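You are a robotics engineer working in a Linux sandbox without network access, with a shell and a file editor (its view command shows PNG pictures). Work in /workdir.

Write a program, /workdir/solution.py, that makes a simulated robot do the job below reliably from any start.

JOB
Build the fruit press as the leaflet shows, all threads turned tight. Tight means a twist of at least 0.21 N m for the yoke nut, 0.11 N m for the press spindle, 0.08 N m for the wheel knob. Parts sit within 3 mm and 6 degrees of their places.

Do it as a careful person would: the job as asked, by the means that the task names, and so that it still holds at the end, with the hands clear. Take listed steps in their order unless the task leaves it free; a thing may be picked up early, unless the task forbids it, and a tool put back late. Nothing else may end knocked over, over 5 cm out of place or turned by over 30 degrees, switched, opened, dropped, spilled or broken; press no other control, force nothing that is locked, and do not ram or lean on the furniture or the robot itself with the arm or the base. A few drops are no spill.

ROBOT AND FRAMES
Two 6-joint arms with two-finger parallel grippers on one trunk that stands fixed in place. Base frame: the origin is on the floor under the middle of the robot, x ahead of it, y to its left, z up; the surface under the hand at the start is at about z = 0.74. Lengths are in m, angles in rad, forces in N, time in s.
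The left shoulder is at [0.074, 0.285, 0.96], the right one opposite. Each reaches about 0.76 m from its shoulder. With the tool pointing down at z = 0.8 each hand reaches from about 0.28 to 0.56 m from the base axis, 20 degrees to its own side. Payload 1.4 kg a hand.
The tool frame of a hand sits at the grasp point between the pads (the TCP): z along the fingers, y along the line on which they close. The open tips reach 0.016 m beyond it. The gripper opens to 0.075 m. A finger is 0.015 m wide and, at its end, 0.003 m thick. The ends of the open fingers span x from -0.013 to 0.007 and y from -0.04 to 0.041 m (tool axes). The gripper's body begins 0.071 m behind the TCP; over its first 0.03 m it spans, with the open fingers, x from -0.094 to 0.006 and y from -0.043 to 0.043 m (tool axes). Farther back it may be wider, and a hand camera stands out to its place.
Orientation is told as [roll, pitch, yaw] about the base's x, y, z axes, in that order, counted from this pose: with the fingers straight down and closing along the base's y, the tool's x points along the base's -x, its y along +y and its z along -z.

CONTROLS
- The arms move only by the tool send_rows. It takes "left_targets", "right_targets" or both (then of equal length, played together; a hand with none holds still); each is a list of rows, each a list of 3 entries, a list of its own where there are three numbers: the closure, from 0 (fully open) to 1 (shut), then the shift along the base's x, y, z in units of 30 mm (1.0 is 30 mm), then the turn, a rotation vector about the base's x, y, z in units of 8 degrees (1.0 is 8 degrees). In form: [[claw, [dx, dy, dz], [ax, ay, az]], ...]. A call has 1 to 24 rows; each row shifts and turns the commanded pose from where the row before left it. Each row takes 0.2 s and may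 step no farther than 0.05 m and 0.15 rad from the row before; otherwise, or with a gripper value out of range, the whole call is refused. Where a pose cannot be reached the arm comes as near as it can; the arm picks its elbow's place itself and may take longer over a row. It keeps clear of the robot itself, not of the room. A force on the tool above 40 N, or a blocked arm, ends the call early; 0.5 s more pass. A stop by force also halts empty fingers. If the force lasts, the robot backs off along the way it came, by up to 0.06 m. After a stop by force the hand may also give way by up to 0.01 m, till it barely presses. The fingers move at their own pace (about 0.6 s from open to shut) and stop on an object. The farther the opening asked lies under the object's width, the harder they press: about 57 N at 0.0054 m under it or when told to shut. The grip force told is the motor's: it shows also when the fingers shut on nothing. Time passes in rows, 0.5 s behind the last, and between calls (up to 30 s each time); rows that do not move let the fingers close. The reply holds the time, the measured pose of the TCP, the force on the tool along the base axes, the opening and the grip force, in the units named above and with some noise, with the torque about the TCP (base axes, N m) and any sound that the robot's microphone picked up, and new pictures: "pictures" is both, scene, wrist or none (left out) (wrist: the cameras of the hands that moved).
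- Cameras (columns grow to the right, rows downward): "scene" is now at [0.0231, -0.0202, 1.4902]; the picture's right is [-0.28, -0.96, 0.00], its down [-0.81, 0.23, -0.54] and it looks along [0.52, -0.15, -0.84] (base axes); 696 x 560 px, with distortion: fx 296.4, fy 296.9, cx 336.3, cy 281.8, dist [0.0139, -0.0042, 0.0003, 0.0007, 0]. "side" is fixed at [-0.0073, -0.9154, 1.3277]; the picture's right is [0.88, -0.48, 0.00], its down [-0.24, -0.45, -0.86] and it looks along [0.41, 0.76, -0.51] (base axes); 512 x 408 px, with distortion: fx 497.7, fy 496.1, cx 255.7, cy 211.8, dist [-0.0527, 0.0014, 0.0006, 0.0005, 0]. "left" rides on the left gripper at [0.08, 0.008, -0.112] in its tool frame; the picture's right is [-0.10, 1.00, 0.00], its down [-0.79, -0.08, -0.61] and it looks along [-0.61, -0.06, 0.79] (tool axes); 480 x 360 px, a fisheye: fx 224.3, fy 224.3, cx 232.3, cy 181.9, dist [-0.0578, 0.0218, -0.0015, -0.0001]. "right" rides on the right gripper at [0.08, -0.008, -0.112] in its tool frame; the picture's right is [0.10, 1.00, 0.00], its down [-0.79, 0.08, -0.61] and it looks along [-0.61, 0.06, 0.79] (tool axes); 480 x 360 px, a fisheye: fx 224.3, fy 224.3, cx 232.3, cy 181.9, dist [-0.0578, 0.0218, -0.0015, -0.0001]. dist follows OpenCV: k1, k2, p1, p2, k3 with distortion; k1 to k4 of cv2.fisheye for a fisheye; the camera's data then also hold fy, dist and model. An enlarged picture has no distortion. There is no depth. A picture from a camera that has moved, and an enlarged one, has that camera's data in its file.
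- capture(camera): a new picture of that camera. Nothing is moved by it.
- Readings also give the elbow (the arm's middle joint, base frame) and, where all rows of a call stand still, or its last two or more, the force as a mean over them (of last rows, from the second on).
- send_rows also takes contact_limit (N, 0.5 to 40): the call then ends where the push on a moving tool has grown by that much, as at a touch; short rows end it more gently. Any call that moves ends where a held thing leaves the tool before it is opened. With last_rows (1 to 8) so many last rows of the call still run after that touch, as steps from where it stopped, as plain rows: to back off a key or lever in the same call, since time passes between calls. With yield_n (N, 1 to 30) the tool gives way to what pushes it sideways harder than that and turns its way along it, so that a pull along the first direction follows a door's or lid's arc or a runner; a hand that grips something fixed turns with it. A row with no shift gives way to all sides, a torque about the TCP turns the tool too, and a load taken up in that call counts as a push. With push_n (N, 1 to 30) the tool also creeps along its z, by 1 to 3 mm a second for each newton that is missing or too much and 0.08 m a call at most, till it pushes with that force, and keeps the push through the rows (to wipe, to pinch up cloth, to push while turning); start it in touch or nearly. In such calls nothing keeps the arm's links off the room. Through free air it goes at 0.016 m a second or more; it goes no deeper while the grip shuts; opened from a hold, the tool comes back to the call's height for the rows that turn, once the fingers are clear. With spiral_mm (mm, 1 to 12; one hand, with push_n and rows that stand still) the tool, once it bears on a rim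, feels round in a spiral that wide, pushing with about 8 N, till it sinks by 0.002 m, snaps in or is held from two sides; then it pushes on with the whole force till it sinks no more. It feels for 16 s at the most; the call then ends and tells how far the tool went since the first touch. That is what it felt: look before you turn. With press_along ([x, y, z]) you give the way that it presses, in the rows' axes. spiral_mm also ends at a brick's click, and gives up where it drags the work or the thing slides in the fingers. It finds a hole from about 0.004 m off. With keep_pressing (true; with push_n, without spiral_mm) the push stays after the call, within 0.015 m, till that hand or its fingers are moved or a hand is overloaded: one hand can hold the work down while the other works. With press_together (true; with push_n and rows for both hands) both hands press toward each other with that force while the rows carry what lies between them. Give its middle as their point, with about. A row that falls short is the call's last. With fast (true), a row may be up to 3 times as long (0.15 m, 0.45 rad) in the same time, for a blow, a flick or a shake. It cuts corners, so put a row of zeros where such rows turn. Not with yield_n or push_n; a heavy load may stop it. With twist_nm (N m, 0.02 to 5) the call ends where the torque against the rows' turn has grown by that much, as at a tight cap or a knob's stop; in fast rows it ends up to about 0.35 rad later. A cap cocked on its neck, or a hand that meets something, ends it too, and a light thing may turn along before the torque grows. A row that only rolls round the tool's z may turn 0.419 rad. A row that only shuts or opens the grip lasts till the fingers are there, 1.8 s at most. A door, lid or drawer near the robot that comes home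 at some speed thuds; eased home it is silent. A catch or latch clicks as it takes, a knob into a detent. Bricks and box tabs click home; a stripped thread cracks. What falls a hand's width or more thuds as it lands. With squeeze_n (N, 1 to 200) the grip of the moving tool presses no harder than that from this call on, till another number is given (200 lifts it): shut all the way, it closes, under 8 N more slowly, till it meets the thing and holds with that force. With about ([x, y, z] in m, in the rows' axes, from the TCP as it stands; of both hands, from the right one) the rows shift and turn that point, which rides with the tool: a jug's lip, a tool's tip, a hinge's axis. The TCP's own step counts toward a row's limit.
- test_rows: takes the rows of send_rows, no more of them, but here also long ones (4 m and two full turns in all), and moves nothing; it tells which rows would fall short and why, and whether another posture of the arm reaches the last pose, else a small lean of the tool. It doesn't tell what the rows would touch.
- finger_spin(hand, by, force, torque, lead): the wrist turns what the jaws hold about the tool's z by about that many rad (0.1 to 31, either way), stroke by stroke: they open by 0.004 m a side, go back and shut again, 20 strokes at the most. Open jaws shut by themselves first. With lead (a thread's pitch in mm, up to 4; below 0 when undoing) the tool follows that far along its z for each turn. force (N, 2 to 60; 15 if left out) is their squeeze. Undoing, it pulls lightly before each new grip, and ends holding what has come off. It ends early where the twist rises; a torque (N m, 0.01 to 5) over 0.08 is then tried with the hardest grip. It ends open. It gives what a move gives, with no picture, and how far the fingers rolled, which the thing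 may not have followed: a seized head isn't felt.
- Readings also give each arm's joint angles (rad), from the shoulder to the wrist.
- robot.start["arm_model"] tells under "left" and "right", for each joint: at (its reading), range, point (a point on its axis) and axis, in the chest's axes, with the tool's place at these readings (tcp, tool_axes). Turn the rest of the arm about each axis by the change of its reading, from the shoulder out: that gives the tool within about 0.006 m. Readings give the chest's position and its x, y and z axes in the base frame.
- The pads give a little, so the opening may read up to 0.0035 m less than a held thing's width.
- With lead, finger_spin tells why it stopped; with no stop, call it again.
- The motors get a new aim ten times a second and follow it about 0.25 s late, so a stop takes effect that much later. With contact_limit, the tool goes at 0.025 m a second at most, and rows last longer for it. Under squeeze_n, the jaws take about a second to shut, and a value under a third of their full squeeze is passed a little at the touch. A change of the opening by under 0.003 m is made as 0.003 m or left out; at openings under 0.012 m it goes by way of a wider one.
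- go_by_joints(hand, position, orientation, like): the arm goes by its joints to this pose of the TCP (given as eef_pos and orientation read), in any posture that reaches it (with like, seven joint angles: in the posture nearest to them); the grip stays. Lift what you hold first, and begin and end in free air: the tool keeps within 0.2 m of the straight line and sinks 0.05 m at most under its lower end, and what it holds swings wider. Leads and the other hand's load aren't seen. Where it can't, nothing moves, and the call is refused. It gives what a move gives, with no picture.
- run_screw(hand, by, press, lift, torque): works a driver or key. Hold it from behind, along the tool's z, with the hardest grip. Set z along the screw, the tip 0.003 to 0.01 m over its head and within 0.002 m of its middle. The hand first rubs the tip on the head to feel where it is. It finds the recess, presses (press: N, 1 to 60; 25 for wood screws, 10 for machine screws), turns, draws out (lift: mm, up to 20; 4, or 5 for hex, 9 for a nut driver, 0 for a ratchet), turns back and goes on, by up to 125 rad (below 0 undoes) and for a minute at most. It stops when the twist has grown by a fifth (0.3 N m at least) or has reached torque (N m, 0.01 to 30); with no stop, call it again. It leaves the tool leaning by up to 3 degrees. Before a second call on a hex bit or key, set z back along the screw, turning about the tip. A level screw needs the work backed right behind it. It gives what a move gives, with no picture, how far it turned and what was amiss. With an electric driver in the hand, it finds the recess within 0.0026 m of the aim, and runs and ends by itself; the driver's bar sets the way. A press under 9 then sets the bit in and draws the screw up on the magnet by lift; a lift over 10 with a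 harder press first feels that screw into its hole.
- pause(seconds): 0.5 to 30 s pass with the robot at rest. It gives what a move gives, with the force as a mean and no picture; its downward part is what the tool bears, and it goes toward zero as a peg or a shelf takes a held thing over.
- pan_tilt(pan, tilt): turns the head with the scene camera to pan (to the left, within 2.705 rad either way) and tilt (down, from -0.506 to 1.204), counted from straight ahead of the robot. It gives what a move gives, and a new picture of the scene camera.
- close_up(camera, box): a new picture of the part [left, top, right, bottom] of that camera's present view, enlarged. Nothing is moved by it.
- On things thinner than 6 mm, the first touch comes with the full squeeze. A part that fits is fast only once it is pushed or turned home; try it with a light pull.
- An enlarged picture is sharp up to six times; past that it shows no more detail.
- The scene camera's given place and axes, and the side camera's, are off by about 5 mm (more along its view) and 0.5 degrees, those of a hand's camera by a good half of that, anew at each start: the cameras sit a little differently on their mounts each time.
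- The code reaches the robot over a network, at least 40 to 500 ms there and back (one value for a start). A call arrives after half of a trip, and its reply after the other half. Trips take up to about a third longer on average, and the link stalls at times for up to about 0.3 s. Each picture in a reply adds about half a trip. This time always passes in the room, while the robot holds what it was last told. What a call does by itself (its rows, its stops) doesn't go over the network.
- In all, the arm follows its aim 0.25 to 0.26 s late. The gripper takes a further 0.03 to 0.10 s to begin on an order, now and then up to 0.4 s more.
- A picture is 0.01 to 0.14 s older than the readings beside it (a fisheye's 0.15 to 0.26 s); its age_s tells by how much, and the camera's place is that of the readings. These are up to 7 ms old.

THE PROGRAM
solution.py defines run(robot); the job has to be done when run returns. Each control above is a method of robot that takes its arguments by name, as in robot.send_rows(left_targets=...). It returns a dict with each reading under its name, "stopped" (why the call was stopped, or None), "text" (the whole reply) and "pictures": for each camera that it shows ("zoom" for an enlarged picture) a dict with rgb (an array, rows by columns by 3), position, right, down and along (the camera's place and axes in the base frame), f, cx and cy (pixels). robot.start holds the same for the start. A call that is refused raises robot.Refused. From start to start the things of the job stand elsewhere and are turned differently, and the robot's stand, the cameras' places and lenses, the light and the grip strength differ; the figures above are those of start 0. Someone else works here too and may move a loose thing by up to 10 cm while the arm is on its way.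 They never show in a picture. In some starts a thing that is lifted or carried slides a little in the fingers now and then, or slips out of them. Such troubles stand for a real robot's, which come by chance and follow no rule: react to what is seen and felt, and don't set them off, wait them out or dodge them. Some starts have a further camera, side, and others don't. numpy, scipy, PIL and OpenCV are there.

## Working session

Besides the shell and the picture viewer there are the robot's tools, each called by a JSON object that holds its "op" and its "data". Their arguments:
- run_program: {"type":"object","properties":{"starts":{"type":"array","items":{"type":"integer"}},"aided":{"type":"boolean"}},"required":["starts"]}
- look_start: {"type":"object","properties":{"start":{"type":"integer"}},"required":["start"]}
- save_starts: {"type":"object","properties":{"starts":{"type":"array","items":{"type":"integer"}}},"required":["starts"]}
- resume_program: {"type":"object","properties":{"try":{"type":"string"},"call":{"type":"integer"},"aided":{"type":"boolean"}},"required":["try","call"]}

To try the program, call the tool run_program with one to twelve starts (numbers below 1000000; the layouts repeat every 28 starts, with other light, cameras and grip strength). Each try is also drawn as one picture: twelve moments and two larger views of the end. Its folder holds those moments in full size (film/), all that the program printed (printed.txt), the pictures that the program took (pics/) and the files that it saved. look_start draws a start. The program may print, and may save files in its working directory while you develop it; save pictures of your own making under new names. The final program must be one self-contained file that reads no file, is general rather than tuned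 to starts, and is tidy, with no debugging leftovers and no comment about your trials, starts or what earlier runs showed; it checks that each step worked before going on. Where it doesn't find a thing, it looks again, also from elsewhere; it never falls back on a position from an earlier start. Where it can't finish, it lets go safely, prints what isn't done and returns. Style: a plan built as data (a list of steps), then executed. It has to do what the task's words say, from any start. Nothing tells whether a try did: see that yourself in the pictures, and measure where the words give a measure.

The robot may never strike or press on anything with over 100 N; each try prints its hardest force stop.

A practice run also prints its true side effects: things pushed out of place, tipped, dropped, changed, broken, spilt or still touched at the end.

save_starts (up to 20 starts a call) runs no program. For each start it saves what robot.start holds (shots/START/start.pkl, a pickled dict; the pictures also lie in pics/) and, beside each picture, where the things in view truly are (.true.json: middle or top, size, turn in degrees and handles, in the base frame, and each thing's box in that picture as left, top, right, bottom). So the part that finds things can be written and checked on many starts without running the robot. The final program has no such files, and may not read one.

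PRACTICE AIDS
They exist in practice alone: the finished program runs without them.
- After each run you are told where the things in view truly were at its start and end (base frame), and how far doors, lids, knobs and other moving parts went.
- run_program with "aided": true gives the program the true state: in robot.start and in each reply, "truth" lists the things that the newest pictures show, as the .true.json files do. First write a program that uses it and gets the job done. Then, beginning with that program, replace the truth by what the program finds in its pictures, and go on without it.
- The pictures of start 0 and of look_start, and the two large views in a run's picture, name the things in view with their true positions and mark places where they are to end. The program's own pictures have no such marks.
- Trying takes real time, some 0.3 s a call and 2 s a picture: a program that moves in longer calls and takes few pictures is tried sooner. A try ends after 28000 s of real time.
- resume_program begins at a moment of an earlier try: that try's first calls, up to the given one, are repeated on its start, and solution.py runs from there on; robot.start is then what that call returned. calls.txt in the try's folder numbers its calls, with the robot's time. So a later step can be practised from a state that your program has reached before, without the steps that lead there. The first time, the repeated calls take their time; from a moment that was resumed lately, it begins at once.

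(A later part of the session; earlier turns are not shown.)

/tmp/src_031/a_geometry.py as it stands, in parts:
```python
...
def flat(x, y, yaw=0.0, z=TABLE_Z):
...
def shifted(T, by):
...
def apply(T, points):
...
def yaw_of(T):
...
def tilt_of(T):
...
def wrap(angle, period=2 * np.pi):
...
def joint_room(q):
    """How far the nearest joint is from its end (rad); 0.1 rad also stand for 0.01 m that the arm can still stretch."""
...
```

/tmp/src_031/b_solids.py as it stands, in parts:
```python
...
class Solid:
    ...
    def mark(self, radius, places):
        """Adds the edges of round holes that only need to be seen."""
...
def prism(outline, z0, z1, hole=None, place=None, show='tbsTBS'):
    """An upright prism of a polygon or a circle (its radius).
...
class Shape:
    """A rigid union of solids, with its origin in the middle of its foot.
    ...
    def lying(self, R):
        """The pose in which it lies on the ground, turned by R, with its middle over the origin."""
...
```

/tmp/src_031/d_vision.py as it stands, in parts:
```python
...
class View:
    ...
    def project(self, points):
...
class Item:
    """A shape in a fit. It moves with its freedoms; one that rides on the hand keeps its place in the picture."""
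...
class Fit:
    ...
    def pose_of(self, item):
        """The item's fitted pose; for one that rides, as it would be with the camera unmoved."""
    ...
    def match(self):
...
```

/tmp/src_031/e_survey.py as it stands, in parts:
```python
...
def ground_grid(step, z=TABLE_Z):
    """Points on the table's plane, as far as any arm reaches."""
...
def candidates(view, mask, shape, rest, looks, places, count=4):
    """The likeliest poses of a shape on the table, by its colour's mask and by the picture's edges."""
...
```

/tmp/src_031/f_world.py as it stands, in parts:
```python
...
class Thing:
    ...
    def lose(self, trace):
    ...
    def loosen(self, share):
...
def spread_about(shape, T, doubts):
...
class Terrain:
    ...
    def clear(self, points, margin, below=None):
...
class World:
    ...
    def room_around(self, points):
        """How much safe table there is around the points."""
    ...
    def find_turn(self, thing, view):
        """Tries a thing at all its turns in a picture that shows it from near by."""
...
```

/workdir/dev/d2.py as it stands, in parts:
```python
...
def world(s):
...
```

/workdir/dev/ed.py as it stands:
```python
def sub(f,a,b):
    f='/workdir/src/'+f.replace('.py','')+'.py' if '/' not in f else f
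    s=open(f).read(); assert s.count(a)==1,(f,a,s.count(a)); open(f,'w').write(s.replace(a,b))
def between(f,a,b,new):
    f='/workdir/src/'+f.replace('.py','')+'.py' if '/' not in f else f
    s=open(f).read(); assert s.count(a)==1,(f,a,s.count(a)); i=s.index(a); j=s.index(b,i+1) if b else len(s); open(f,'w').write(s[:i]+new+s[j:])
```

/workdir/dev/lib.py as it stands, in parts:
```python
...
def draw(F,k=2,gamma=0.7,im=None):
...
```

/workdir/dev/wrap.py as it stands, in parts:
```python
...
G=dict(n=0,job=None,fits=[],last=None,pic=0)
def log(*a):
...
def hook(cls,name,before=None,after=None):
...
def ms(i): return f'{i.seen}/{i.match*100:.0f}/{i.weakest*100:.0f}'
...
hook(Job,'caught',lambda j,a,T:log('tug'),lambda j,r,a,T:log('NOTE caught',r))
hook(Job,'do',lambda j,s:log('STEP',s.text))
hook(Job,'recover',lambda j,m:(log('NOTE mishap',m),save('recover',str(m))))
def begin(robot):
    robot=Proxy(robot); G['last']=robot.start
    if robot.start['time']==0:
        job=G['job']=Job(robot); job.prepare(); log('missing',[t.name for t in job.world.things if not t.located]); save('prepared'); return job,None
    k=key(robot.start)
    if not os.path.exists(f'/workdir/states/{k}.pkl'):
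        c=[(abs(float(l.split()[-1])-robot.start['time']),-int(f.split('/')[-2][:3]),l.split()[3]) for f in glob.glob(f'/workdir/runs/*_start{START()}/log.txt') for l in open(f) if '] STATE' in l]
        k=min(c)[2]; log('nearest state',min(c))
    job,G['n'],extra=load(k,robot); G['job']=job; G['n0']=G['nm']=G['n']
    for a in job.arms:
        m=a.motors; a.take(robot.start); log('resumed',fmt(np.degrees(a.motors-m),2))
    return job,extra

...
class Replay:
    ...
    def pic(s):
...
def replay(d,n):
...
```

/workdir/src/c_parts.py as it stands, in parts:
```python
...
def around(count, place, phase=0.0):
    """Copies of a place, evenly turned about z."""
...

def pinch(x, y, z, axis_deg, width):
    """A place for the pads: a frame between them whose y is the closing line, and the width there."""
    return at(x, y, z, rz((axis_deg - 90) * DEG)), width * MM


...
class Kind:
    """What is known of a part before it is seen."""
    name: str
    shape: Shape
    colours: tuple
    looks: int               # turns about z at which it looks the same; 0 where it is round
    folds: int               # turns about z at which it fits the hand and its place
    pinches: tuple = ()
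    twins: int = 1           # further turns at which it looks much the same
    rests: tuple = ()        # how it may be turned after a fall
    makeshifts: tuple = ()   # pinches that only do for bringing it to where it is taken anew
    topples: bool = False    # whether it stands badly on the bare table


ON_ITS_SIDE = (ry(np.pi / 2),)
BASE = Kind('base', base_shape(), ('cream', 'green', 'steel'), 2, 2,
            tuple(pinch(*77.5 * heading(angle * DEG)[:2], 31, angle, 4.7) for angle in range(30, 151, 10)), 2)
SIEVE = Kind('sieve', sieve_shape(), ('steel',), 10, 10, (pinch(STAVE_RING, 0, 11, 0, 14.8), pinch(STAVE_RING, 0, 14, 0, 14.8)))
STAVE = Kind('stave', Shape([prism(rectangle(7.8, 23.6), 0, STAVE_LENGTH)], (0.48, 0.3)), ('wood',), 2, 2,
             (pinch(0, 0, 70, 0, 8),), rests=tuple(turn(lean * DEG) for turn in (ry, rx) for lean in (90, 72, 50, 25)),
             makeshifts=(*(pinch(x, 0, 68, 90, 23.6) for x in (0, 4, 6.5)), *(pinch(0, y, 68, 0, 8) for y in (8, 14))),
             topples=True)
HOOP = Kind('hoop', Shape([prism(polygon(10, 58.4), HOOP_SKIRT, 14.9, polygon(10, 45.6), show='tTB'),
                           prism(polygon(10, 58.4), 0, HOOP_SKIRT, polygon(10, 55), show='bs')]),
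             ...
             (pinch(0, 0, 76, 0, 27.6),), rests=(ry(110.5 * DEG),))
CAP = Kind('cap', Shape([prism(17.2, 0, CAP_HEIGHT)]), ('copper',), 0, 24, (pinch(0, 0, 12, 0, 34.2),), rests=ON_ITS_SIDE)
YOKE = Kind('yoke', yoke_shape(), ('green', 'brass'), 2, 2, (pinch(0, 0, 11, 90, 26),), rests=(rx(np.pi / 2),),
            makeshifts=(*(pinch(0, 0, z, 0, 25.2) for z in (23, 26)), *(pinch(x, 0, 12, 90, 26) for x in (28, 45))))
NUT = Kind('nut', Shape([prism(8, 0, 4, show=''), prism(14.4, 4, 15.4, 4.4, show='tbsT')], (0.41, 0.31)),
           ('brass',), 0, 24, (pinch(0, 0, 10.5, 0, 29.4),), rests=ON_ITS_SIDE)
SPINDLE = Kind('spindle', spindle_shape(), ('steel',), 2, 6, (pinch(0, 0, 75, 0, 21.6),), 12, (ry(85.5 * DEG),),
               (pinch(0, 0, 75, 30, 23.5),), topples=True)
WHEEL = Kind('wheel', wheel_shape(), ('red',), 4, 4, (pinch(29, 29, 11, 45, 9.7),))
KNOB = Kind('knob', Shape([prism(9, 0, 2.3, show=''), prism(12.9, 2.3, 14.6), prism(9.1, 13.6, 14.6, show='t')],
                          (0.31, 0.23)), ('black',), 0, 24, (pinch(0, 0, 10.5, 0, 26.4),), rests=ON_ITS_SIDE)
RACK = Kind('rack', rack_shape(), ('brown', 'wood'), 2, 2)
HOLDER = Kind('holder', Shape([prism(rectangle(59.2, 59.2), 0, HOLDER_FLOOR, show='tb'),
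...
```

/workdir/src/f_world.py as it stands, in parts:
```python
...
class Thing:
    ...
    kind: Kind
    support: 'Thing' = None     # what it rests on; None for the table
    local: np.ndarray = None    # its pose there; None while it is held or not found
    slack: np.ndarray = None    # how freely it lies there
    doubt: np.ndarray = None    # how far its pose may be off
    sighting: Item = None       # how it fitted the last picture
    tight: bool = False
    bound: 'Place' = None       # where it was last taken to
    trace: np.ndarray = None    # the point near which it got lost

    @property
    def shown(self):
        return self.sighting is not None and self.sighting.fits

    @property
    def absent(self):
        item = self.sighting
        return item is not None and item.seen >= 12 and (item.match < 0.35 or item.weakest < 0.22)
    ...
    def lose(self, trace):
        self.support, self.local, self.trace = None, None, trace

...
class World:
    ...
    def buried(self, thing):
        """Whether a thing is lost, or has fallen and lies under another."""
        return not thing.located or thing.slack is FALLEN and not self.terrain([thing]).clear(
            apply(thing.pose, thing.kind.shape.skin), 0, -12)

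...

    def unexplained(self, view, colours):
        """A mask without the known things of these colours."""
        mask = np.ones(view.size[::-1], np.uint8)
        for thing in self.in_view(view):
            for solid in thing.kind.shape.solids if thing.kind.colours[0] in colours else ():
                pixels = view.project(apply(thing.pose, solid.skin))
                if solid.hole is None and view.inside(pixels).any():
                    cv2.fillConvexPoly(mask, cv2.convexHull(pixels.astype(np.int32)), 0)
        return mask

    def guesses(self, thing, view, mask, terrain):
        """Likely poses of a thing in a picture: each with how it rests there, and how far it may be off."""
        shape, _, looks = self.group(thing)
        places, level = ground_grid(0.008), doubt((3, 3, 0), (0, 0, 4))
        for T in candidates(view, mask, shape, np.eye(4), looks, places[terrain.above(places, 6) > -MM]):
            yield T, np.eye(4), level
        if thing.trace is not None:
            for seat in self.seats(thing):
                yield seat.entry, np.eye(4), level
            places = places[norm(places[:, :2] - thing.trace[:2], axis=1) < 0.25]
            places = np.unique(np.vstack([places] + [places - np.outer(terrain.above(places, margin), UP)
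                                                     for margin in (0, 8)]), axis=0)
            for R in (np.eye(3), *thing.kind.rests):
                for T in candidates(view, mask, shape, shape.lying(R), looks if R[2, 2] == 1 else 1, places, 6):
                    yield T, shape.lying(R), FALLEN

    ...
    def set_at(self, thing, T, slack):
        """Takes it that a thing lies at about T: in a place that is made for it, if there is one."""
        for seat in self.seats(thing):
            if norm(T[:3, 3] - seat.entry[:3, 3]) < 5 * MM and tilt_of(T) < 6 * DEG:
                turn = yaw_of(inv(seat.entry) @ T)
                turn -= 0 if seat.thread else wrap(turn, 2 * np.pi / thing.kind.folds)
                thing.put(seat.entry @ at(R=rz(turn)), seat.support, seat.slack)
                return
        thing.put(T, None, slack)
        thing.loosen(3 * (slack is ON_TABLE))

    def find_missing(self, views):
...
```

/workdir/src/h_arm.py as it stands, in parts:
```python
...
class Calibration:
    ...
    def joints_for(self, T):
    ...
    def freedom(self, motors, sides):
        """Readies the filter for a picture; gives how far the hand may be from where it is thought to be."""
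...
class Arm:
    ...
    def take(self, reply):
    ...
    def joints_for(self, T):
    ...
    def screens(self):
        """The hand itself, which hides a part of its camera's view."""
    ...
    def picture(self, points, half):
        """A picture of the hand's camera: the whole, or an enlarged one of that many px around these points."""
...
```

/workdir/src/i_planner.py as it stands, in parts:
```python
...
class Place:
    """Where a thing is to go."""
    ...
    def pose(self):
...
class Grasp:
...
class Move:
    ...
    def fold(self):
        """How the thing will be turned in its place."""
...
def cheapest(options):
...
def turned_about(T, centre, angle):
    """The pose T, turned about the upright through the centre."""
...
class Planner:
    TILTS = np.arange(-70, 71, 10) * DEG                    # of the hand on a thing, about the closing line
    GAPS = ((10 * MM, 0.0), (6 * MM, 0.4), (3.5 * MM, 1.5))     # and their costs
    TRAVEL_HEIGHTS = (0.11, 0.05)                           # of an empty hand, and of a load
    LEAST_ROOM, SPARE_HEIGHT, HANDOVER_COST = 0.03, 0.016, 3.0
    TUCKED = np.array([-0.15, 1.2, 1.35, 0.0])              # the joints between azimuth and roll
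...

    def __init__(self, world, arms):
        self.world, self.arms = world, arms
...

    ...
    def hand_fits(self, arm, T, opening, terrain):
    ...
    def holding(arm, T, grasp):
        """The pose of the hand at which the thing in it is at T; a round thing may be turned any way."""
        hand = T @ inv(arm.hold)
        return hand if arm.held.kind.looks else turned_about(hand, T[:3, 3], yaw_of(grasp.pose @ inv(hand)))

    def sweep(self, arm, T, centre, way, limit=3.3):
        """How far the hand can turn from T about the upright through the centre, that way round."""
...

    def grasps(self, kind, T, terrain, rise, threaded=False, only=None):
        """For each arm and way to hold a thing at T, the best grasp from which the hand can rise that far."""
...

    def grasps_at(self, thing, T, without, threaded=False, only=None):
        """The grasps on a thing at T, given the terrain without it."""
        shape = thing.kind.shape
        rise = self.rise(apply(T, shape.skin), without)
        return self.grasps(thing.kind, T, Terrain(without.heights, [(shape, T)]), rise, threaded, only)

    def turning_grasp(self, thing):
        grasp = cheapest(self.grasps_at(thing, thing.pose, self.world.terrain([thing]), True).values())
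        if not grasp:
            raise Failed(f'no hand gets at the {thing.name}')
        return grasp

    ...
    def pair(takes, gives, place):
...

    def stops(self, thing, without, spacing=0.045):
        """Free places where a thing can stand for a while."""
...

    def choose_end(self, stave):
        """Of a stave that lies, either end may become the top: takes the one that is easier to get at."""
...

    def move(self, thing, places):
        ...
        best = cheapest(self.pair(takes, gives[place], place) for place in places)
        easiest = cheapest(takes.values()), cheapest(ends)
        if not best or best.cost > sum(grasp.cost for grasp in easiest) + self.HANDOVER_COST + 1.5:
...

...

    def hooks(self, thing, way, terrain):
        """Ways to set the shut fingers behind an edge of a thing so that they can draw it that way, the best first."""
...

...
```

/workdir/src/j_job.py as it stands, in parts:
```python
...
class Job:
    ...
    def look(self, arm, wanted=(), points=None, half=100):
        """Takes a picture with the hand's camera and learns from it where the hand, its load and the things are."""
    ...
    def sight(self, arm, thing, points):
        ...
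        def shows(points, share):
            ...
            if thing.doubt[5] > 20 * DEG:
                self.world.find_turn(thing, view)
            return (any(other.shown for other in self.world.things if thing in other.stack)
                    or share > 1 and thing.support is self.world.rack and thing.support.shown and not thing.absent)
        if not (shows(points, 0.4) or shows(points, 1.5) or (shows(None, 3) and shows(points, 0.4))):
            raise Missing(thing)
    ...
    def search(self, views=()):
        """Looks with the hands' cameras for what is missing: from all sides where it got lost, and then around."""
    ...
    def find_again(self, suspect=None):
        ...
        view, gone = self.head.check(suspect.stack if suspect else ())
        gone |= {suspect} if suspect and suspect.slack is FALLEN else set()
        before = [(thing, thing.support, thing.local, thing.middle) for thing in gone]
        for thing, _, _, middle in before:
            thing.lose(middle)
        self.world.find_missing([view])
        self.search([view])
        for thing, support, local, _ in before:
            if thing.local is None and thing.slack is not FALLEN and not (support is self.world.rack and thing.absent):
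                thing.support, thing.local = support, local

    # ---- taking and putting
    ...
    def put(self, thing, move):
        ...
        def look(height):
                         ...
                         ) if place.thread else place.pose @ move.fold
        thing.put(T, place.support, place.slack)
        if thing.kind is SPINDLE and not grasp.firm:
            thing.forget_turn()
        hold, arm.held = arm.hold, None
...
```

```bash
cd /workdir/dev; export OMP_NUM_THREADS=1 OPENBLAS_NUM_THREADS=1; ls ../runs/031_start7/looks | grep pic | tr '\n' ' ' | cut -c1-900; echo; python3 sm.py ../runs/031_start7 | cut -c1-130 | head -40; cat > q1.py <<'E'
from wrap import *
ims=[]
for d,n in (('031_start7',49),('031_start7',269),('031_start7',22),('031_start13',321)):
    try:
        p=Replay('/workdir/runs/'+d,n).pic(); ims.append(cv2.resize(p['rgb'][...,::-1],(600,600),interpolation=cv2.INTER_AREA))
    except Exception as e: print(e)
ims+=[ims[0]*0]*(4-len(ims))
cv2.imwrite('/workdir/v/a.png',np.vstack([np.hstack(ims[:2]),np.hstack(ims[2:])]))
E
python3 q1.py
```

```text
0002.pic 0005.pic 0007.pic 0008.pic 0009.pic 0010.pic 0011.pic 0012.pic 0013.pic 0015.pic 0017.pic 0019.pic 0021.pic 0022.pic 0034.pic 0035.pic 0036.pic 0037.pic 0038.pic 0039.pic 0040.pic 0042.pic 0043.pic 0049.pic 0055.pic 0058.pic 0059.pic 0066.pic 0072.pic 0075.pic 0076.pic 0082.pic 0088.pic 0091.pic 0092.pic 0120.pic 0124.pic 0126.pic 0128.pic 0130.pic 0131.pic 0138.pic 0141.pic 0147.pic 0151.pic 0152.pic 0157.pic 0160.pic 0166.pic 0169.pic 0170.pic 0176.pic 0179.pic 0185.pic 0188.pic 0189.pic 0196.pic 0201.pic 0207.pic 0210.pic 0211.pic 0218.pic 0221.pic 0259.pic 0262.pic 0263.pic 0269.pic 0272.pic 0281.pic 0282.pic 0285.pic 0286.pic 0309.pic 0312.pic 0313.pic 0328.pic 0330.pic 0331.pic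 0349.pic 0351.pic 0352.pic 0370.pic 0372.pic 0373.pic 0379.pic 0380.pic 0393.pic 0397.pic 0398.pic 0412.pic 

== ../runs/031_start7
13 first nut right 0/0 10/10 1.1 >table @6 put@25
  27 TEXT stopped in row 1 (right hand): the held thing left the tool; the commanded pose is now the measured one stopped in row 1
  28 NOTE mishap the right arm stopped in row 1 (right hand): the held thing left the tool; the commanded pose is now the measured
  31 MISSING None ['first nut']
  40 FOUND first nut (352 -115 748) tilt 0 None
  40 NOTE still missing []
40 first nut right 0/0 10/10 1.4 >table @33 put@46 calls 6+9 looks 4 (-2.9 2.5 0.0 0.0 0.0 0.0)
55 second nut right 0/0 10/10 1.2 >table @54 put@62 calls 7+10 looks 4 (-1.3 -1.5 0.0 0.0 0.0 0.0)
72 knob right 0/0 10/10 1.2 >table @71 put@79 calls 7+9 looks 4 (-1.3 1.5 0.0 0.0 0.0 -0.0)
  88 PULL (-159.9 -4.2 0.0)
120 sieve left 0/0 10/10 1.7 @119 put@134 calls 14+13 looks 8 (-0.3 0.2 -0.8 -0.4 -0.2 0.0)
147 press block right 20/20 10/10 2.8 @146 put@154 calls 7+12 looks 5 (1.0 0.8 -0.3 0.1 -0.8 -0.0)
166 thrust cap right 0/1 10/10 2.1 @165 put@173 calls 7+12 looks 5 (0.2 -0.1 -0.4 -0.2 -1.3 0.0)
185 yoke right 0/0 10/10 2.1 @184 put@192 calls 7+15 looks 5 (-0.4 0.2 -0.6 -0.5 -0.3 -0.0)
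207 second nut right 0/0 10/10 1.5 @206 put@214 screw@223
  252 TEXT stopped in row 4 (right hand): the torque grew by the amount asked; the commanded pose is now the measured one stopped 
  254 TEXT stopped in row 5 (right hand): the torque grew by the amount asked; the commanded pose is now the measured one stopped 
  255 SCREWED second nut True calls 7+45 looks 5 (0.3 -0.1 0.5 -0.5 0.6 -2.6)
259 first nut right 10/10 10/10 3.3 @258 put@266 screw@274
  282 NOTE mishap the fingers have lost the first nut screw@289
  290 TEXT stopped in row 8 (right hand): the torque grew by the amount asked; the commanded pose is now the measured one stopped 
  309 NOTE mishap the first nut does not get tight screw@317
  321 TEXT stopped in row 1 (right hand): the torque grew by the amount asked; the commanded pose is now the measured one stopped 
  323 TEXT stopped in row 4 (right hand): the torque grew by the amount asked; the commanded pose is now the measured one stopped 
  324 SCREWED first nut True screw@335
  349 NOTE mishap the first nut does not get tight screw@355
  356 TEXT stopped in row 8 (right hand): the torque grew by the amount asked; the commanded pose is now the measured one stopped 
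  370 NOTE mishap the first nut does not get tight
  375 NOTE mishap the fingers do not get around the first nut screw@383
  393 NOTE mishap the first nut does not get tight screw@402
  !lib.Failed: the first nut does not get tight
```

View /workdir/v/a.png

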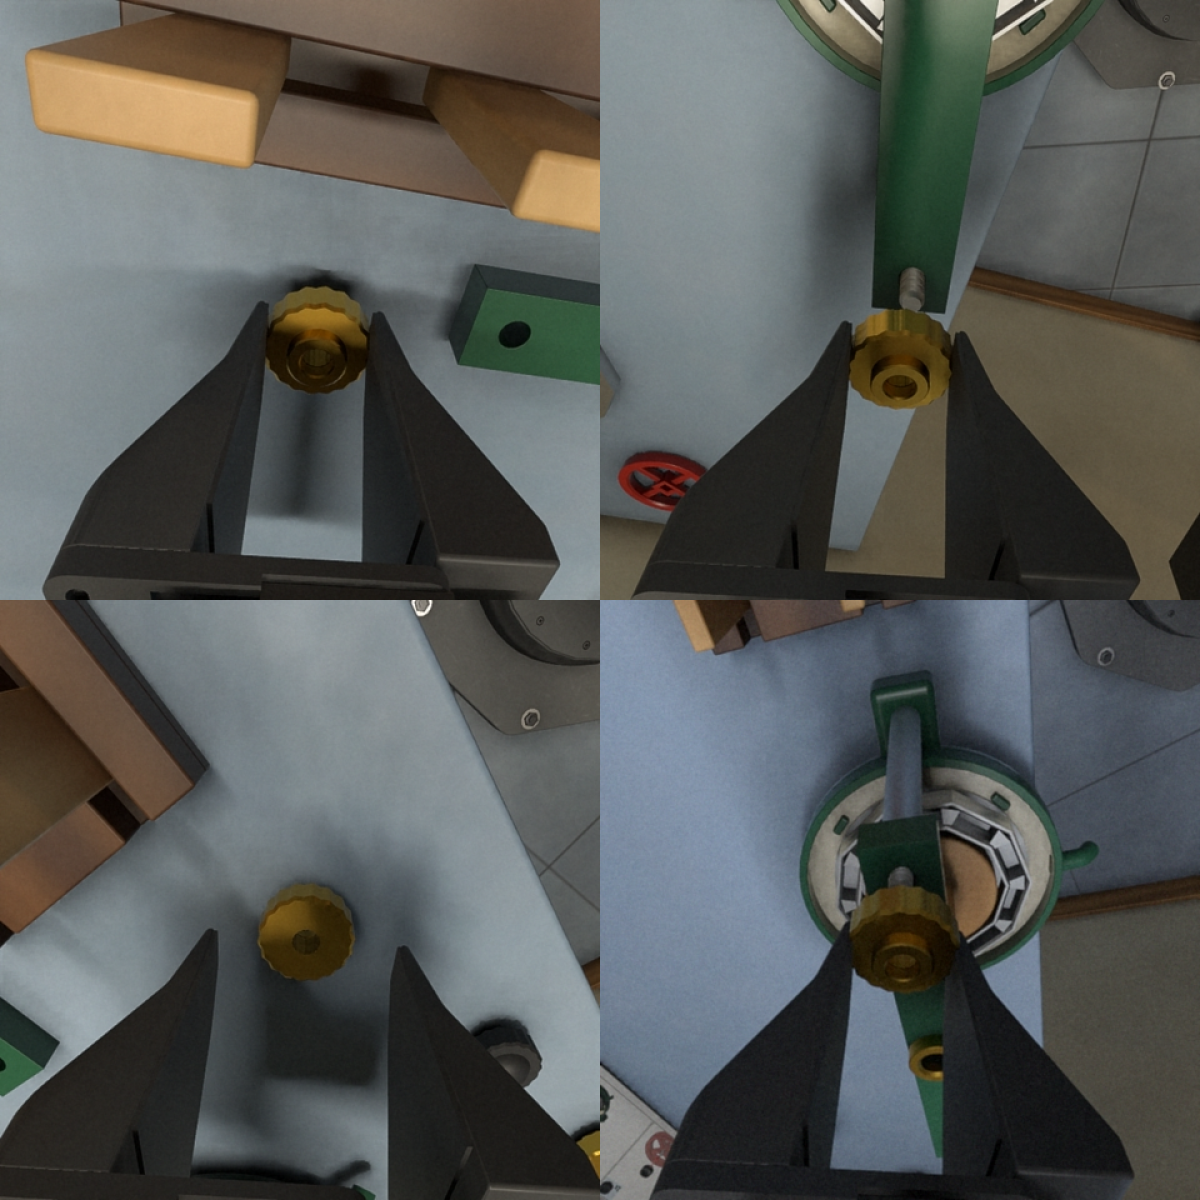

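```bash
cd /workdir/dev; export OMP_NUM_THREADS=1 OPENBLAS_NUM_THREADS=1; cat > q1.py <<'E'
from wrap import *
import wrap as W; W.log=lambda *a:None
V=[]
for d,n in (('031_start7',49),('031_start7',269),('031_start7',272),('031_start13',321)):
    job,arm,a,k=replay('/workdir/runs/'+d,n)
    view=arm.picture(a[1],100); view.screens=arm.screens(); V.append((view,arm.pose@arm.hold))
def nut(r,zb,hole=4.4,top=15.4):
    c=prism(r,0,zb,show='tbs'); c.mark(hole,[at()])
    return Shape([c,prism(14.4,zb,top,4.4,show='tbsT')])
res=[]
for r,zb,top in itertools.product((7.3,7.7,8.1,8.5),(3,4,5,6),(14,15.4,16.5)):
    sh=nut(r,zb,4.4,top); sc=[]
    for view,T in V:
        T=T@at(z=19.4,R=rx(np.pi)); it=Item(sh,T,(freedom(T,(2,2,3),(3,3,0)),)); f=Fit(view,[it],None,view.screens).search(); sc.append(it.match)
    res.append((np.mean(sc),r,zb,top,np.round(sc,2)))
for x in sorted(res,key=lambda x:-x[0])[:8]: print(x)
_,r,zb,top,_=max(res,key=lambda x:x[0]); sh=nut(r,zb,4.4,top); ims=[]
for view,T in V:
    T=T@at(z=19.4,R=rx(np.pi)); it=Item(sh,T,(freedom(T,(2,2,3),(3,3,0)),)); f=Fit(view,[it],None,view.screens).search()
    c=(view.project(apply(f.pose_of(it),sh.centre))*3).astype(int); ims.append(draw(f,3)[c[1]-210:c[1]+210,c[0]-210:c[0]+210])
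cv2.imwrite('/workdir/v/a.png',np.hstack(ims))
E
python3 q1.py
```

```text
(np.float64(0.6431529068632211), 8.1, 4, 15.4, array([0.66, 0.67, 0.65, 0.6 ]))
(np.float64(0.6421922588470516), 8.1, 5, 16.5, array([0.67, 0.67, 0.66, 0.56]))
(np.float64(0.6394226548087429), 8.5, 4, 15.4, array([0.65, 0.67, 0.65, 0.59]))
(np.float64(0.6350283691081147), 8.5, 4, 16.5, array([0.64, 0.65, 0.64, 0.61]))
(np.float64(0.634140313545318), 8.1, 5, 15.4, array([0.67, 0.68, 0.66, 0.52]))
(np.float64(0.6264360274432803), 8.1, 4, 14, array([0.66, 0.66, 0.64, 0.55]))
(np.float64(0.6185327818653291), 7.3, 6, 15.4, array([0.66, 0.64, 0.66, 0.52]))
(np.float64(0.6123479420448311), 8.1, 4, 16.5, array([0.64, 0.62, 0.59, 0.6 ]))
```

View /workdir/v/a.png

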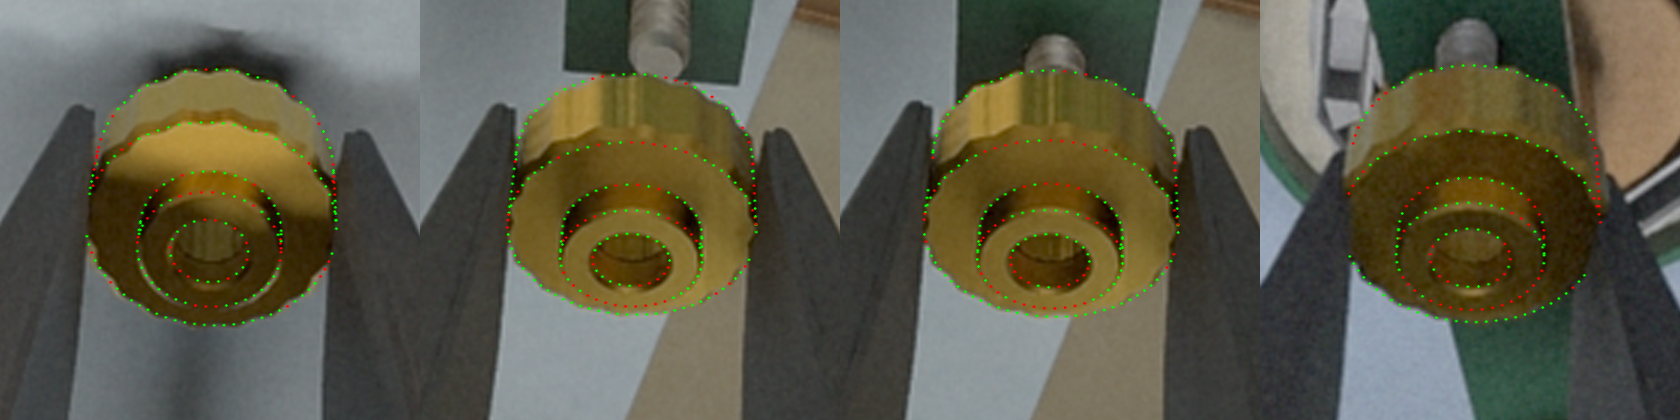

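```bash
cd /workdir/dev; export OMP_NUM_THREADS=1 OPENBLAS_NUM_THREADS=1; cat > e_.py <<'E'
from ed import *
sub('c_parts',"def pinch(x, y, z,",'''def collared_shape(collar, collar_height, hole, *solids, evidence):
    """A round part whose underside has a collar around a hole."""
    foot = prism(collar, 0, collar_height)
    foot.mark(hole, [at()])
    return Shape([foot, *solids], evidence)


def pinch(x, y, z,''')
sub('c_parts',"""    rests: tuple = ()        # how it may be turned after a fall
""","""    rests: tuple = ()        # how else than upright it may lie on the table
""")
sub('c_parts',"""    topples: bool = False    # whether it stands badly on the bare table


ON_ITS_SIDE = (ry(np.pi / 2),)
""","""    topples: bool = False    # whether it stands badly on the bare table
    leans: tuple = ()        # how it may lean on other things after a fall

    @property
    def flips(self):
        return any(R[2, 2] < -0.9 for R in self.rests)


ANY_WAY_UP = (ry(np.pi / 2), ry(np.pi))
""")
sub('c_parts',"""(pinch(0, 0, 70, 0, 8),), rests=tuple(turn(lean * DEG) for turn in (ry, rx) for lean in (90, 72, 50, 25)),
""","""(pinch(0, 0, 70, 0, 8),), rests=(ry(np.pi / 2), rx(np.pi / 2)),
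""")
sub('c_parts',"""             topples=True)
HOOP""","""             topples=True, leans=tuple(turn(lean * DEG) for turn in (ry, rx) for lean in (72, 50, 25)))
HOOP""")
between('c_parts',"CAP = Kind(","YOKE = Kind(","""CAP = Kind('cap', collared_shape(17.2, CAP_HEIGHT, 14.8, evidence=(0.48, 0.36)), ('copper',), 0, 24,
           (pinch(0, 0, 12, 0, 34.2),), rests=ANY_WAY_UP, makeshifts=(pinch(0, 0, 5, 0, 34.2),))
""")
between('c_parts',"NUT = Kind(","SPINDLE = Kind(","""NUT = Kind('nut', collared_shape(8.1, 4, 4.5, prism(14.4, 4, 15.4, 4.4, show='tbsT'), evidence=(0.41, 0.31)), ('brass',), 0, 24,
           (pinch(0, 0, 10.5, 0, 29.4),), rests=ANY_WAY_UP, makeshifts=(pinch(0, 0, 5, 0, 29.4),))
""")
between('c_parts',"KNOB = Kind(","RACK = Kind(","""KNOB = Kind('knob', collared_shape(9, 2.3, 3, prism(12.9, 2.3, 14.6), prism(9.1, 13.6, 14.6, show='t'), evidence=(0.31, 0.23)),
            ('black',), 0, 24, (pinch(0, 0, 10.5, 0, 26.4),), rests=ANY_WAY_UP, makeshifts=(pinch(0, 0, 4.3, 0, 26.4),))
""")
# world
sub('f_world',"""    trace: np.ndarray = None    # the point near which it got lost
""","""    trace: np.ndarray = None    # the point near which it last got lost
    astray: bool = False        # whether no hand has set it down since
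""")
sub('f_world',"self.support, self.local, self.trace = None, None, trace","self.support, self.local, self.trace, self.astray = None, None, trace, True")
sub('f_world',"return not thing.located or thing.slack is FALLEN and not","return not thing.located or thing.astray and not")
sub('f_world',"""    def unexplained(self""",'''    def find_side(self, thing, view):
        """Tries a thing both ways up in a picture that shows it from near by."""
        shape, screens, items = thing.kind.shape, self.screens(view, [thing]), []
        for T in (thing.pose, thing.pose @ pose(UP * shape.height, rx(np.pi))):
            items.append(Item(shape, T, (spread_about(shape, T, np.maximum(thing.slack, ON_TABLE)),)))
            items[-1].pose = Fit(view, items[-1:], None, screens).search().pose_of(items[-1])
        same, other = (item.seen * (item.match - 0.3) for item in items)
        if items[1].fits and other > 1.1 * same:
            thing.put(items[1].pose, None, thing.slack)
            thing.sighting = items[1]

    def unexplained(self''')
sub('f_world',"""            for R in (np.eye(3), *thing.kind.rests):
                for T in candidates(view, mask, shape, shape.lying(R), looks if R[2, 2] == 1 else 1, places, 6):""",
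"""            for R in (np.eye(3), *thing.kind.rests, *thing.kind.leans):
                for T in candidates(view, mask, shape, shape.lying(R), looks if abs(R[2, 2]) > 0.99 else 1, places, 6):""")
sub('f_world',"""        thing.put(T, None, slack)
        thing.loosen(3 * (slack is ON_TABLE))
""","""        shape = thing.kind.shape
        turns = [R @ fold[:3, :3] for R in (np.eye(3), *thing.kind.rests) for fold in around(thing.kind.looks or 72, at())]
        R = max(turns, key=lambda R: R[2] @ T[2, :3])
        level = shifted(shape.lying(rz(yaw_of(T[:3, :3] @ R.T)) @ R), np.r_[apply(T, shape.centre)[:2], TABLE_Z])
        if slack is FALLEN and norm(apply(level, shape.skin) - apply(T, shape.skin), axis=1).max() < 5 * MM:
            T, slack = level, ON_TABLE
        thing.put(T, None, slack)
        thing.loosen(3 * (slack is ON_TABLE))
""")
sub('f_world',"in a place that is made for it, if there is one.","in a place that is made for it or on the bare table, if that is near.")
# job
sub('j_job',"""                self.world.find_turn(thing, view)
""","""                self.world.find_turn(thing, view)
            if thing.kind.flips and thing.trace is not None and not thing.support:
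                self.world.find_side(thing, view)
""")
sub('j_job',"gone |= {suspect} if suspect and suspect.slack is FALLEN else set()","gone |= {suspect} if suspect and suspect.astray else set()")
sub('j_job',"""        before = [(thing, thing.support, thing.local, thing.middle) for thing in gone]
        for thing, _, _, middle in before:
            thing.lose(middle)
""","""        before = [(thing, thing.support, thing.local) for thing in gone if not thing.astray]
        for thing, middle in [(thing, thing.middle) for thing in gone]:
            thing.lose(middle)
""")
sub('j_job',"""        for thing, support, local, _ in before:
            if thing.local is None and thing.slack is not FALLEN and not (support is self.world.rack and thing.absent):
                thing.support, thing.local = support, local
""","""        for thing, support, local in before:
            if thing.local is None and not (support is self.world.rack and thing.absent):
                thing.support, thing.local, thing.astray = support, local, False
""")
sub('j_job',"""        thing.put(T, place.support, place.slack)
        if thing.kind is SPINDLE""","""        thing.put(T, place.support, place.slack)
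        thing.astray = False
        if thing.kind is SPINDLE""")
# planner
sub('i_planner',"TILTS = np.arange(-70, 71, 10) * DEG                    # of the hand on a thing, about the closing line",
 "TILTS = np.arange(-180, 180, 10) * DEG                  # of the hand on a thing, about the closing line")
sub('i_planner',"LEAST_ROOM, SPARE_HEIGHT, HANDOVER_COST = 0.03, 0.016, 3.0","LEAST_ROOM, MOST_LEAN, SPARE_HEIGHT, HANDOVER_COST = 0.03, 72 * DEG, 0.016, 3.0")
sub('i_planner',"""        hand = T @ inv(arm.hold)
        return hand if arm.held.kind.looks else turned_about(hand, T[:3, 3], yaw_of(grasp.pose @ inv(hand)))
""","""        turn = 0 if arm.held.kind.looks else yaw_of(inv(T) @ grasp.pose @ arm.hold)
        return T @ at(R=rz(turn)) @ inv(arm.hold)
""")
between('i_planner',"    def grasps(self","    def grasps_at(",'''    @functools.lru_cache(maxsize=32)
    def styles(self, kind):
        """The ways to hold a thing: the hand's pose on it, the width between the pads, and 0 or a makeshift's cost."""
        return tuple(zip(*((frame @ at(R=rz(flip) @ ry(-tilt)) @ pose(-PAD), width,
                            (index >= len(kind.pinches)) * (1 + 0.15 * index))
                           for index, (frame, width) in enumerate(kind.pinches + kind.makeshifts)
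                           for flip in ((0, np.pi) if kind.looks else (0,)) for tilt in self.TILTS)))

    def grasps(self, kind, T, terrain, rise, threaded=False, only=None):
        """For each arm and way to hold a thing at T, the best grasp from which the hand can rise that far."""
        holds, widths, penalties = self.styles(kind)
        poses = T @ np.array(around(kind.folds, at()))[:, None] @ np.array(holds)
        folds, styles = np.nonzero(poses[..., 2, 2] > np.cos(self.MOST_LEAN))
        poses, found = poses[folds, styles], {}
        for arm in self.arms:
            joints = arm.joints_for(poses)
            room, spare = (np.minimum(joint_room(joints), joint_room(arm.joints_for(pose(UP * height) @ poses)))
                           for height in (rise, rise + self.SPARE_HEIGHT))
            costs = (np.arccos(poses[:, 2, 2].clip(max=1)) / (25 * DEG)) ** 2 + 0.1 * joints[:, 5] ** 2 * (not threaded)
            costs += sum(0.15 / (free.clip(0, 0.5) + 0.05) for free in (room, spare)) + np.array(penalties)[styles]
            costs += self.whim * self.chance.random(costs.shape)
            for index in sorted(np.flatnonzero(room > self.LEAST_ROOM), key=costs.item):
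                hand, cost, style = poses[index], costs[index], styles[index]
                best, width = found.get((arm, style)), widths[style]
                if (best and best.cost <= cost) or (only is not None and (arm, style) not in only):
                    continue
                if threaded:
                    stroke = self.sweep(arm, hand, T[:3, 3], -1)
                    cost += 3.3 - stroke if stroke >= 1.2 else np.inf
                for gap, more in self.GAPS:
                    turn, opening = 2 * np.pi * folds[index] / kind.folds, width + 2 * gap
                    if cost + more < (best.cost if best else np.inf) and self.hand_fits(arm, hand, opening, terrain):
                        found[arm, style] = Grasp(arm, hand, turn, width, opening, gap, cost + more, not penalties[style])
                        break
        return found

''')
between('i_planner',"    def stops(self","    def choose_end(",'''    def stops(self, thing, without, spacing=0.045, R=np.eye(3)):
        """Free places where a thing can lie for a while, turned by R."""
        shape, spots = thing.kind.shape, ground_grid(spacing)
        spots = spots[self.world.room_around(spots) > 0.05]
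        turns = np.arange(8 if abs(R[2, 2]) < 0.9 else 4 if thing.kind.folds == 2 else 1) * np.pi / 4
        rest, skin = shape.lying(R), shape.skin[::3]
        places = [Place(None, flat(x, y, turn) @ rest) for x, y, _ in spots for turn in turns]
        places = [place for place in places if without.clear(apply(place.pose, skin), 18, -1)
                  and self.world.room_around(apply(place.pose, skin)).min() > 0.025]
        homes = [home for home in self.world.homes(thing) if without.clear(apply(home.pose, shape.skin * 0.8), 0, -3)]
        return homes * int(R[2, 2] > 0.9) + places

    def stopovers(self, thing, without, first, last):
        """Groups of stops on a thing's way from the first arm to the last; each group may lead on to those before it."""
        def handy_for(arms, R=np.eye(3)):
            return sorted(self.stops(thing, without, R=R), key=lambda stop: (stop.support is None) * 0.1 + max(
                abs(norm(stop.pose[:2, 3] - SHOULDER[arm.hand][:2]) - 0.36) for arm in arms))
        yield handy_for([first, last])[:16]
        for R in thing.kind.rests if tilt_of(thing.pose) > 20 * DEG else ():
            yield handy_for([first], R)[:48]
        yield handy_for([first])[:50]

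''')
between('i_planner',"        easiest = cheapest(takes.values()), cheapest(ends)","    def hooks(",'''        take, give = cheapest(takes.values()), cheapest(ends)
        if best and best.cost < take.cost + give.cost + self.HANDOVER_COST + 1.5:
            return best
        onward = [(grasps, 0.0) for grasps in gives.values()]       # grasps at a stop, and the cost of the way on
        for stops in self.stopovers(thing, without, take.arm, give.arm):
            for stop in stops:
                there = self.grasps_at(thing, stop.pose, without)
                rest = min([there[key].cost + grasps[key].cost + more for grasps, more in onward
                            for key in there.keys() & grasps.keys()], default=None)
                if rest is not None:
                    wobbly = thing.kind.topples and stop.support is None and tilt_of(stop.pose) < 20 * DEG
                    onward.append((there, rest + self.HANDOVER_COST + 3 * wobbly))
                    if first := self.pair(takes, there, stop):
                        first.cost += onward[-1][1]
                        best = cheapest([best, first])
            if best:
                break
        return best

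''')
sub('/workdir/dev/wrap.py',"hook(Job,'do',","hook(World,'find_side',lambda w,t,v:G.update(side=t.pose),lambda w,r,t,v:log('NOTE side',t.name,'FLIPPED' if t.pose is not G['side'] else 'same',[ms(f.items[0]) for f in G['fits'][-2:]]))\nhook(Job,'do',")
E
python3 e_.py; cat > q1.py <<'E'
from wrap import *
import wrap as W; W.log=lambda *a:None; W.save=lambda *a,**k:None
for d in sorted(glob.glob('/workdir/runs/03[01]_*')):
    for l in open(d+'/log.txt'):
        m=re.match(r'\[(\d+)\]  LOOK .*\) (nut|cap|knob):\d+/\d+/\d+\(',l) if (re:=__import__('re')) else None
        if not m: continue
        try: job,arm,a,k=replay(d,int(m[1]))
        except Exception as e: continue
        if len(a)<2 or a[1] is None: continue
        t=a[0][-1]
        if t.support or not t.kind.flips: continue
        view=job.look(arm,*a,**k); G['fits']=[]; T=t.pose; job.world.find_side(t,view)
        it=[f.items[0] for f in G['fits'][-2:]]; s=[i.seen*(i.match-.3) for i in it]
        print(d[-10:],m[1],t.name,ms(it[0]),ms(it[1]),round(s[1]/s[0],2),'FLIP'*(t.pose is not T))
E
python3 q1.py 2>&1 | awk '{printf "%s | ", $0; if (NR%2==0) print ""}' | cut -c1-200
```

```text
30_start12 41 thrust cap 162/77/71 239/55/50 0.78  | 30_start12 53 thrust cap 161/76/66 238/53/48 0.74  | 
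30_start12 58 second nut 153/61/61 225/35/32 0.23  | 30_start12 69 second nut 153/73/69 225/38/35 0.27  | 
30_start12 478 thrust cap 163/65/62 240/45/43 0.62  | 30_start13 22 thrust cap 161/82/76 238/58/56 0.79  | 
30_start13 33 thrust cap 161/82/73 238/57/55 0.76  | 30_start13 44 first nut 154/66/58 225/38/33 0.34  | 
30_start13 55 first nut 154/72/68 225/42/40 0.43  | 30_start13 60 knob 168/59/47 212/46/42 0.68  | 
30_start13 71 knob 168/67/57 212/53/52 0.79  | 30_start13 383 thrust cap 161/81/69 238/56/53 0.77  | 
30_start13 414 first nut 76/22/17 114/22/21 1.4  | 30_start13 415 first nut 77/78/72 115/44/40 0.44  | 
30_start13 418 first nut 155/57/44 227/30/24 -0.02  | 030_start5 378 thrust cap 80/81/79 119/64/60 0.99  | 
030_start5 380 thrust cap 161/77/70 238/54/52 0.75  | 030_start5 412 first nut 153/77/75 225/50/46 0.64  | 
030_start5 415 first nut 153/74/65 224/38/35 0.27  | 030_start7 22 first nut 154/66/58 226/35/31 0.19  | 
030_start7 33 first nut 153/74/69 225/39/37 0.31  | 030_start7 37 second nut 153/64/55 224/33/31 0.15  | 
030_start7 48 second nut 153/77/74 223/40/36 0.31  | 030_start7 52 knob 167/65/55 211/51/49 0.77  | 
030_start7 63 knob 168/68/59 212/55/51 0.85  | 031_start0 19 thrust cap 162/80/72 239/57/55 0.82  | 
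031_start0 31 thrust cap 161/81/70 238/57/52 0.77  | 031_start0 35 knob 167/66/58 211/53/48 0.79  | 
031_start0 47 knob 168/73/58 212/56/54 0.76  | 031_start0 158 thrust cap 161/81/70 238/56/51 0.76  | 
031_start0 197 second nut 153/72/69 225/43/41 0.47  | 031_start0 254 first nut 155/63/49 226/29/24 -0.05  | 
031_start0 430 knob 169/61/53 213/51/43 0.86  | 031_start0 433 knob 168/41/36 210/32/27 0.26  | 
31_start12 41 thrust cap 162/77/72 239/54/51 0.74  | 31_start12 54 thrust cap 162/82/77 239/58/53 0.78  | 
31_start12 59 second nut 153/3/2 223/5/3 1.36  | 31_start12 60 second nut 153/4/3 223/5/5 1.38  | 
31_start12 204 thrust cap 161/79/76 238/57/53 0.8  | 31_start13 22 thrust cap 161/81/75 238/57/55 0.79  | 
31_start13 34 thrust cap 161/82/69 238/57/51 0.75  | 31_start13 45 first nut 154/65/57 225/38/33 0.35  | 
31_start13 57 first nut 154/71/66 225/38/36 0.3  | 31_start13 62 knob 167/66/57 211/52/50 0.77  | 
31_start13 74 knob 167/70/57 212/55/53 0.8  | 31_start13 181 thrust cap 162/86/78 239/60/56 0.77  | 
31_start13 215 first nut 153/69/58 224/37/27 0.27  | 31_start13 217 first nut 153/70/67 224/39/31 0.33  | 
31_start13 225 second nut 155/70/53 227/31/25 0.04  | 31_start13 227 second nut 155/68/41 218/32/26 0.07  | 
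31_start13 236 second nut 131/19/6 167/16/5 1.58  | 31_start13 237 second nut 124/17/3 163/15/3 1.51  | 
31_start13 251 first nut 153/70/59 224/38/32 0.31  | 31_start13 254 first nut 153/69/65 224/40/35 0.38  | 
31_start13 291 second nut 145/68/64 219/38/33 0.3  | 31_start13 301 second nut 146/15/8 206/13/7 1.58  | 
31_start13 302 second nut 146/14/7 215/13/7 1.57  | 31_start13 315 first nut 153/49/47 203/62/59 2.16 FLIP | 
31_start13 339 second nut 154/60/51 225/34/25 0.19  | 31_start13 349 second nut 129/14/4 196/12/6 1.66  | 
31_start13 350 second nut 140/14/8 197/15/7 1.35  | 31_start13 413 second nut 137/61/52 202/31/26 0.06  | 
31_start13 423 second nut 137/15/5 186/12/6 1.59  | 31_start13 424 second nut 130/16/4 205/10/4 2.19  | 
31_start13 466 second nut 155/65/43 227/33/28 0.11  | 31_start13 476 second nut 129/17/4 198/14/6 2.01  | 
31_start13 477 second nut 127/16/3 193/16/4 1.63  | 31_start13 536 second nut 166/63/44 194/37/28 0.24  | 
31_start13 543 second nut 172/62/48 213/30/22 -0.01  | 031_start7 22 first nut 154/64/61 226/36/32 0.24  | 
031_start7 43 first nut 153/64/59 224/68/66 1.68 FLIP | 031_start7 55 first nut 154/58/50 225/68/65 2.01 FLIP | 
031_start7 59 second nut 152/68/64 223/39/33 0.33  | 031_start7 72 second nut 153/75/69 224/41/39 0.35  | 
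031_start7 76 knob 168/68/59 213/55/54 0.84  | 031_start7 88 knob 167/71/62 212/54/47 0.73  | 
031_start7 170 thrust cap 162/83/80 239/59/55 0.81  | 031_start7 211 second nut 153/75/72 224/39/35 0.29  | 
031_start7 263 first nut 154/61/58 226/66/61 1.71 FLIP | 
```

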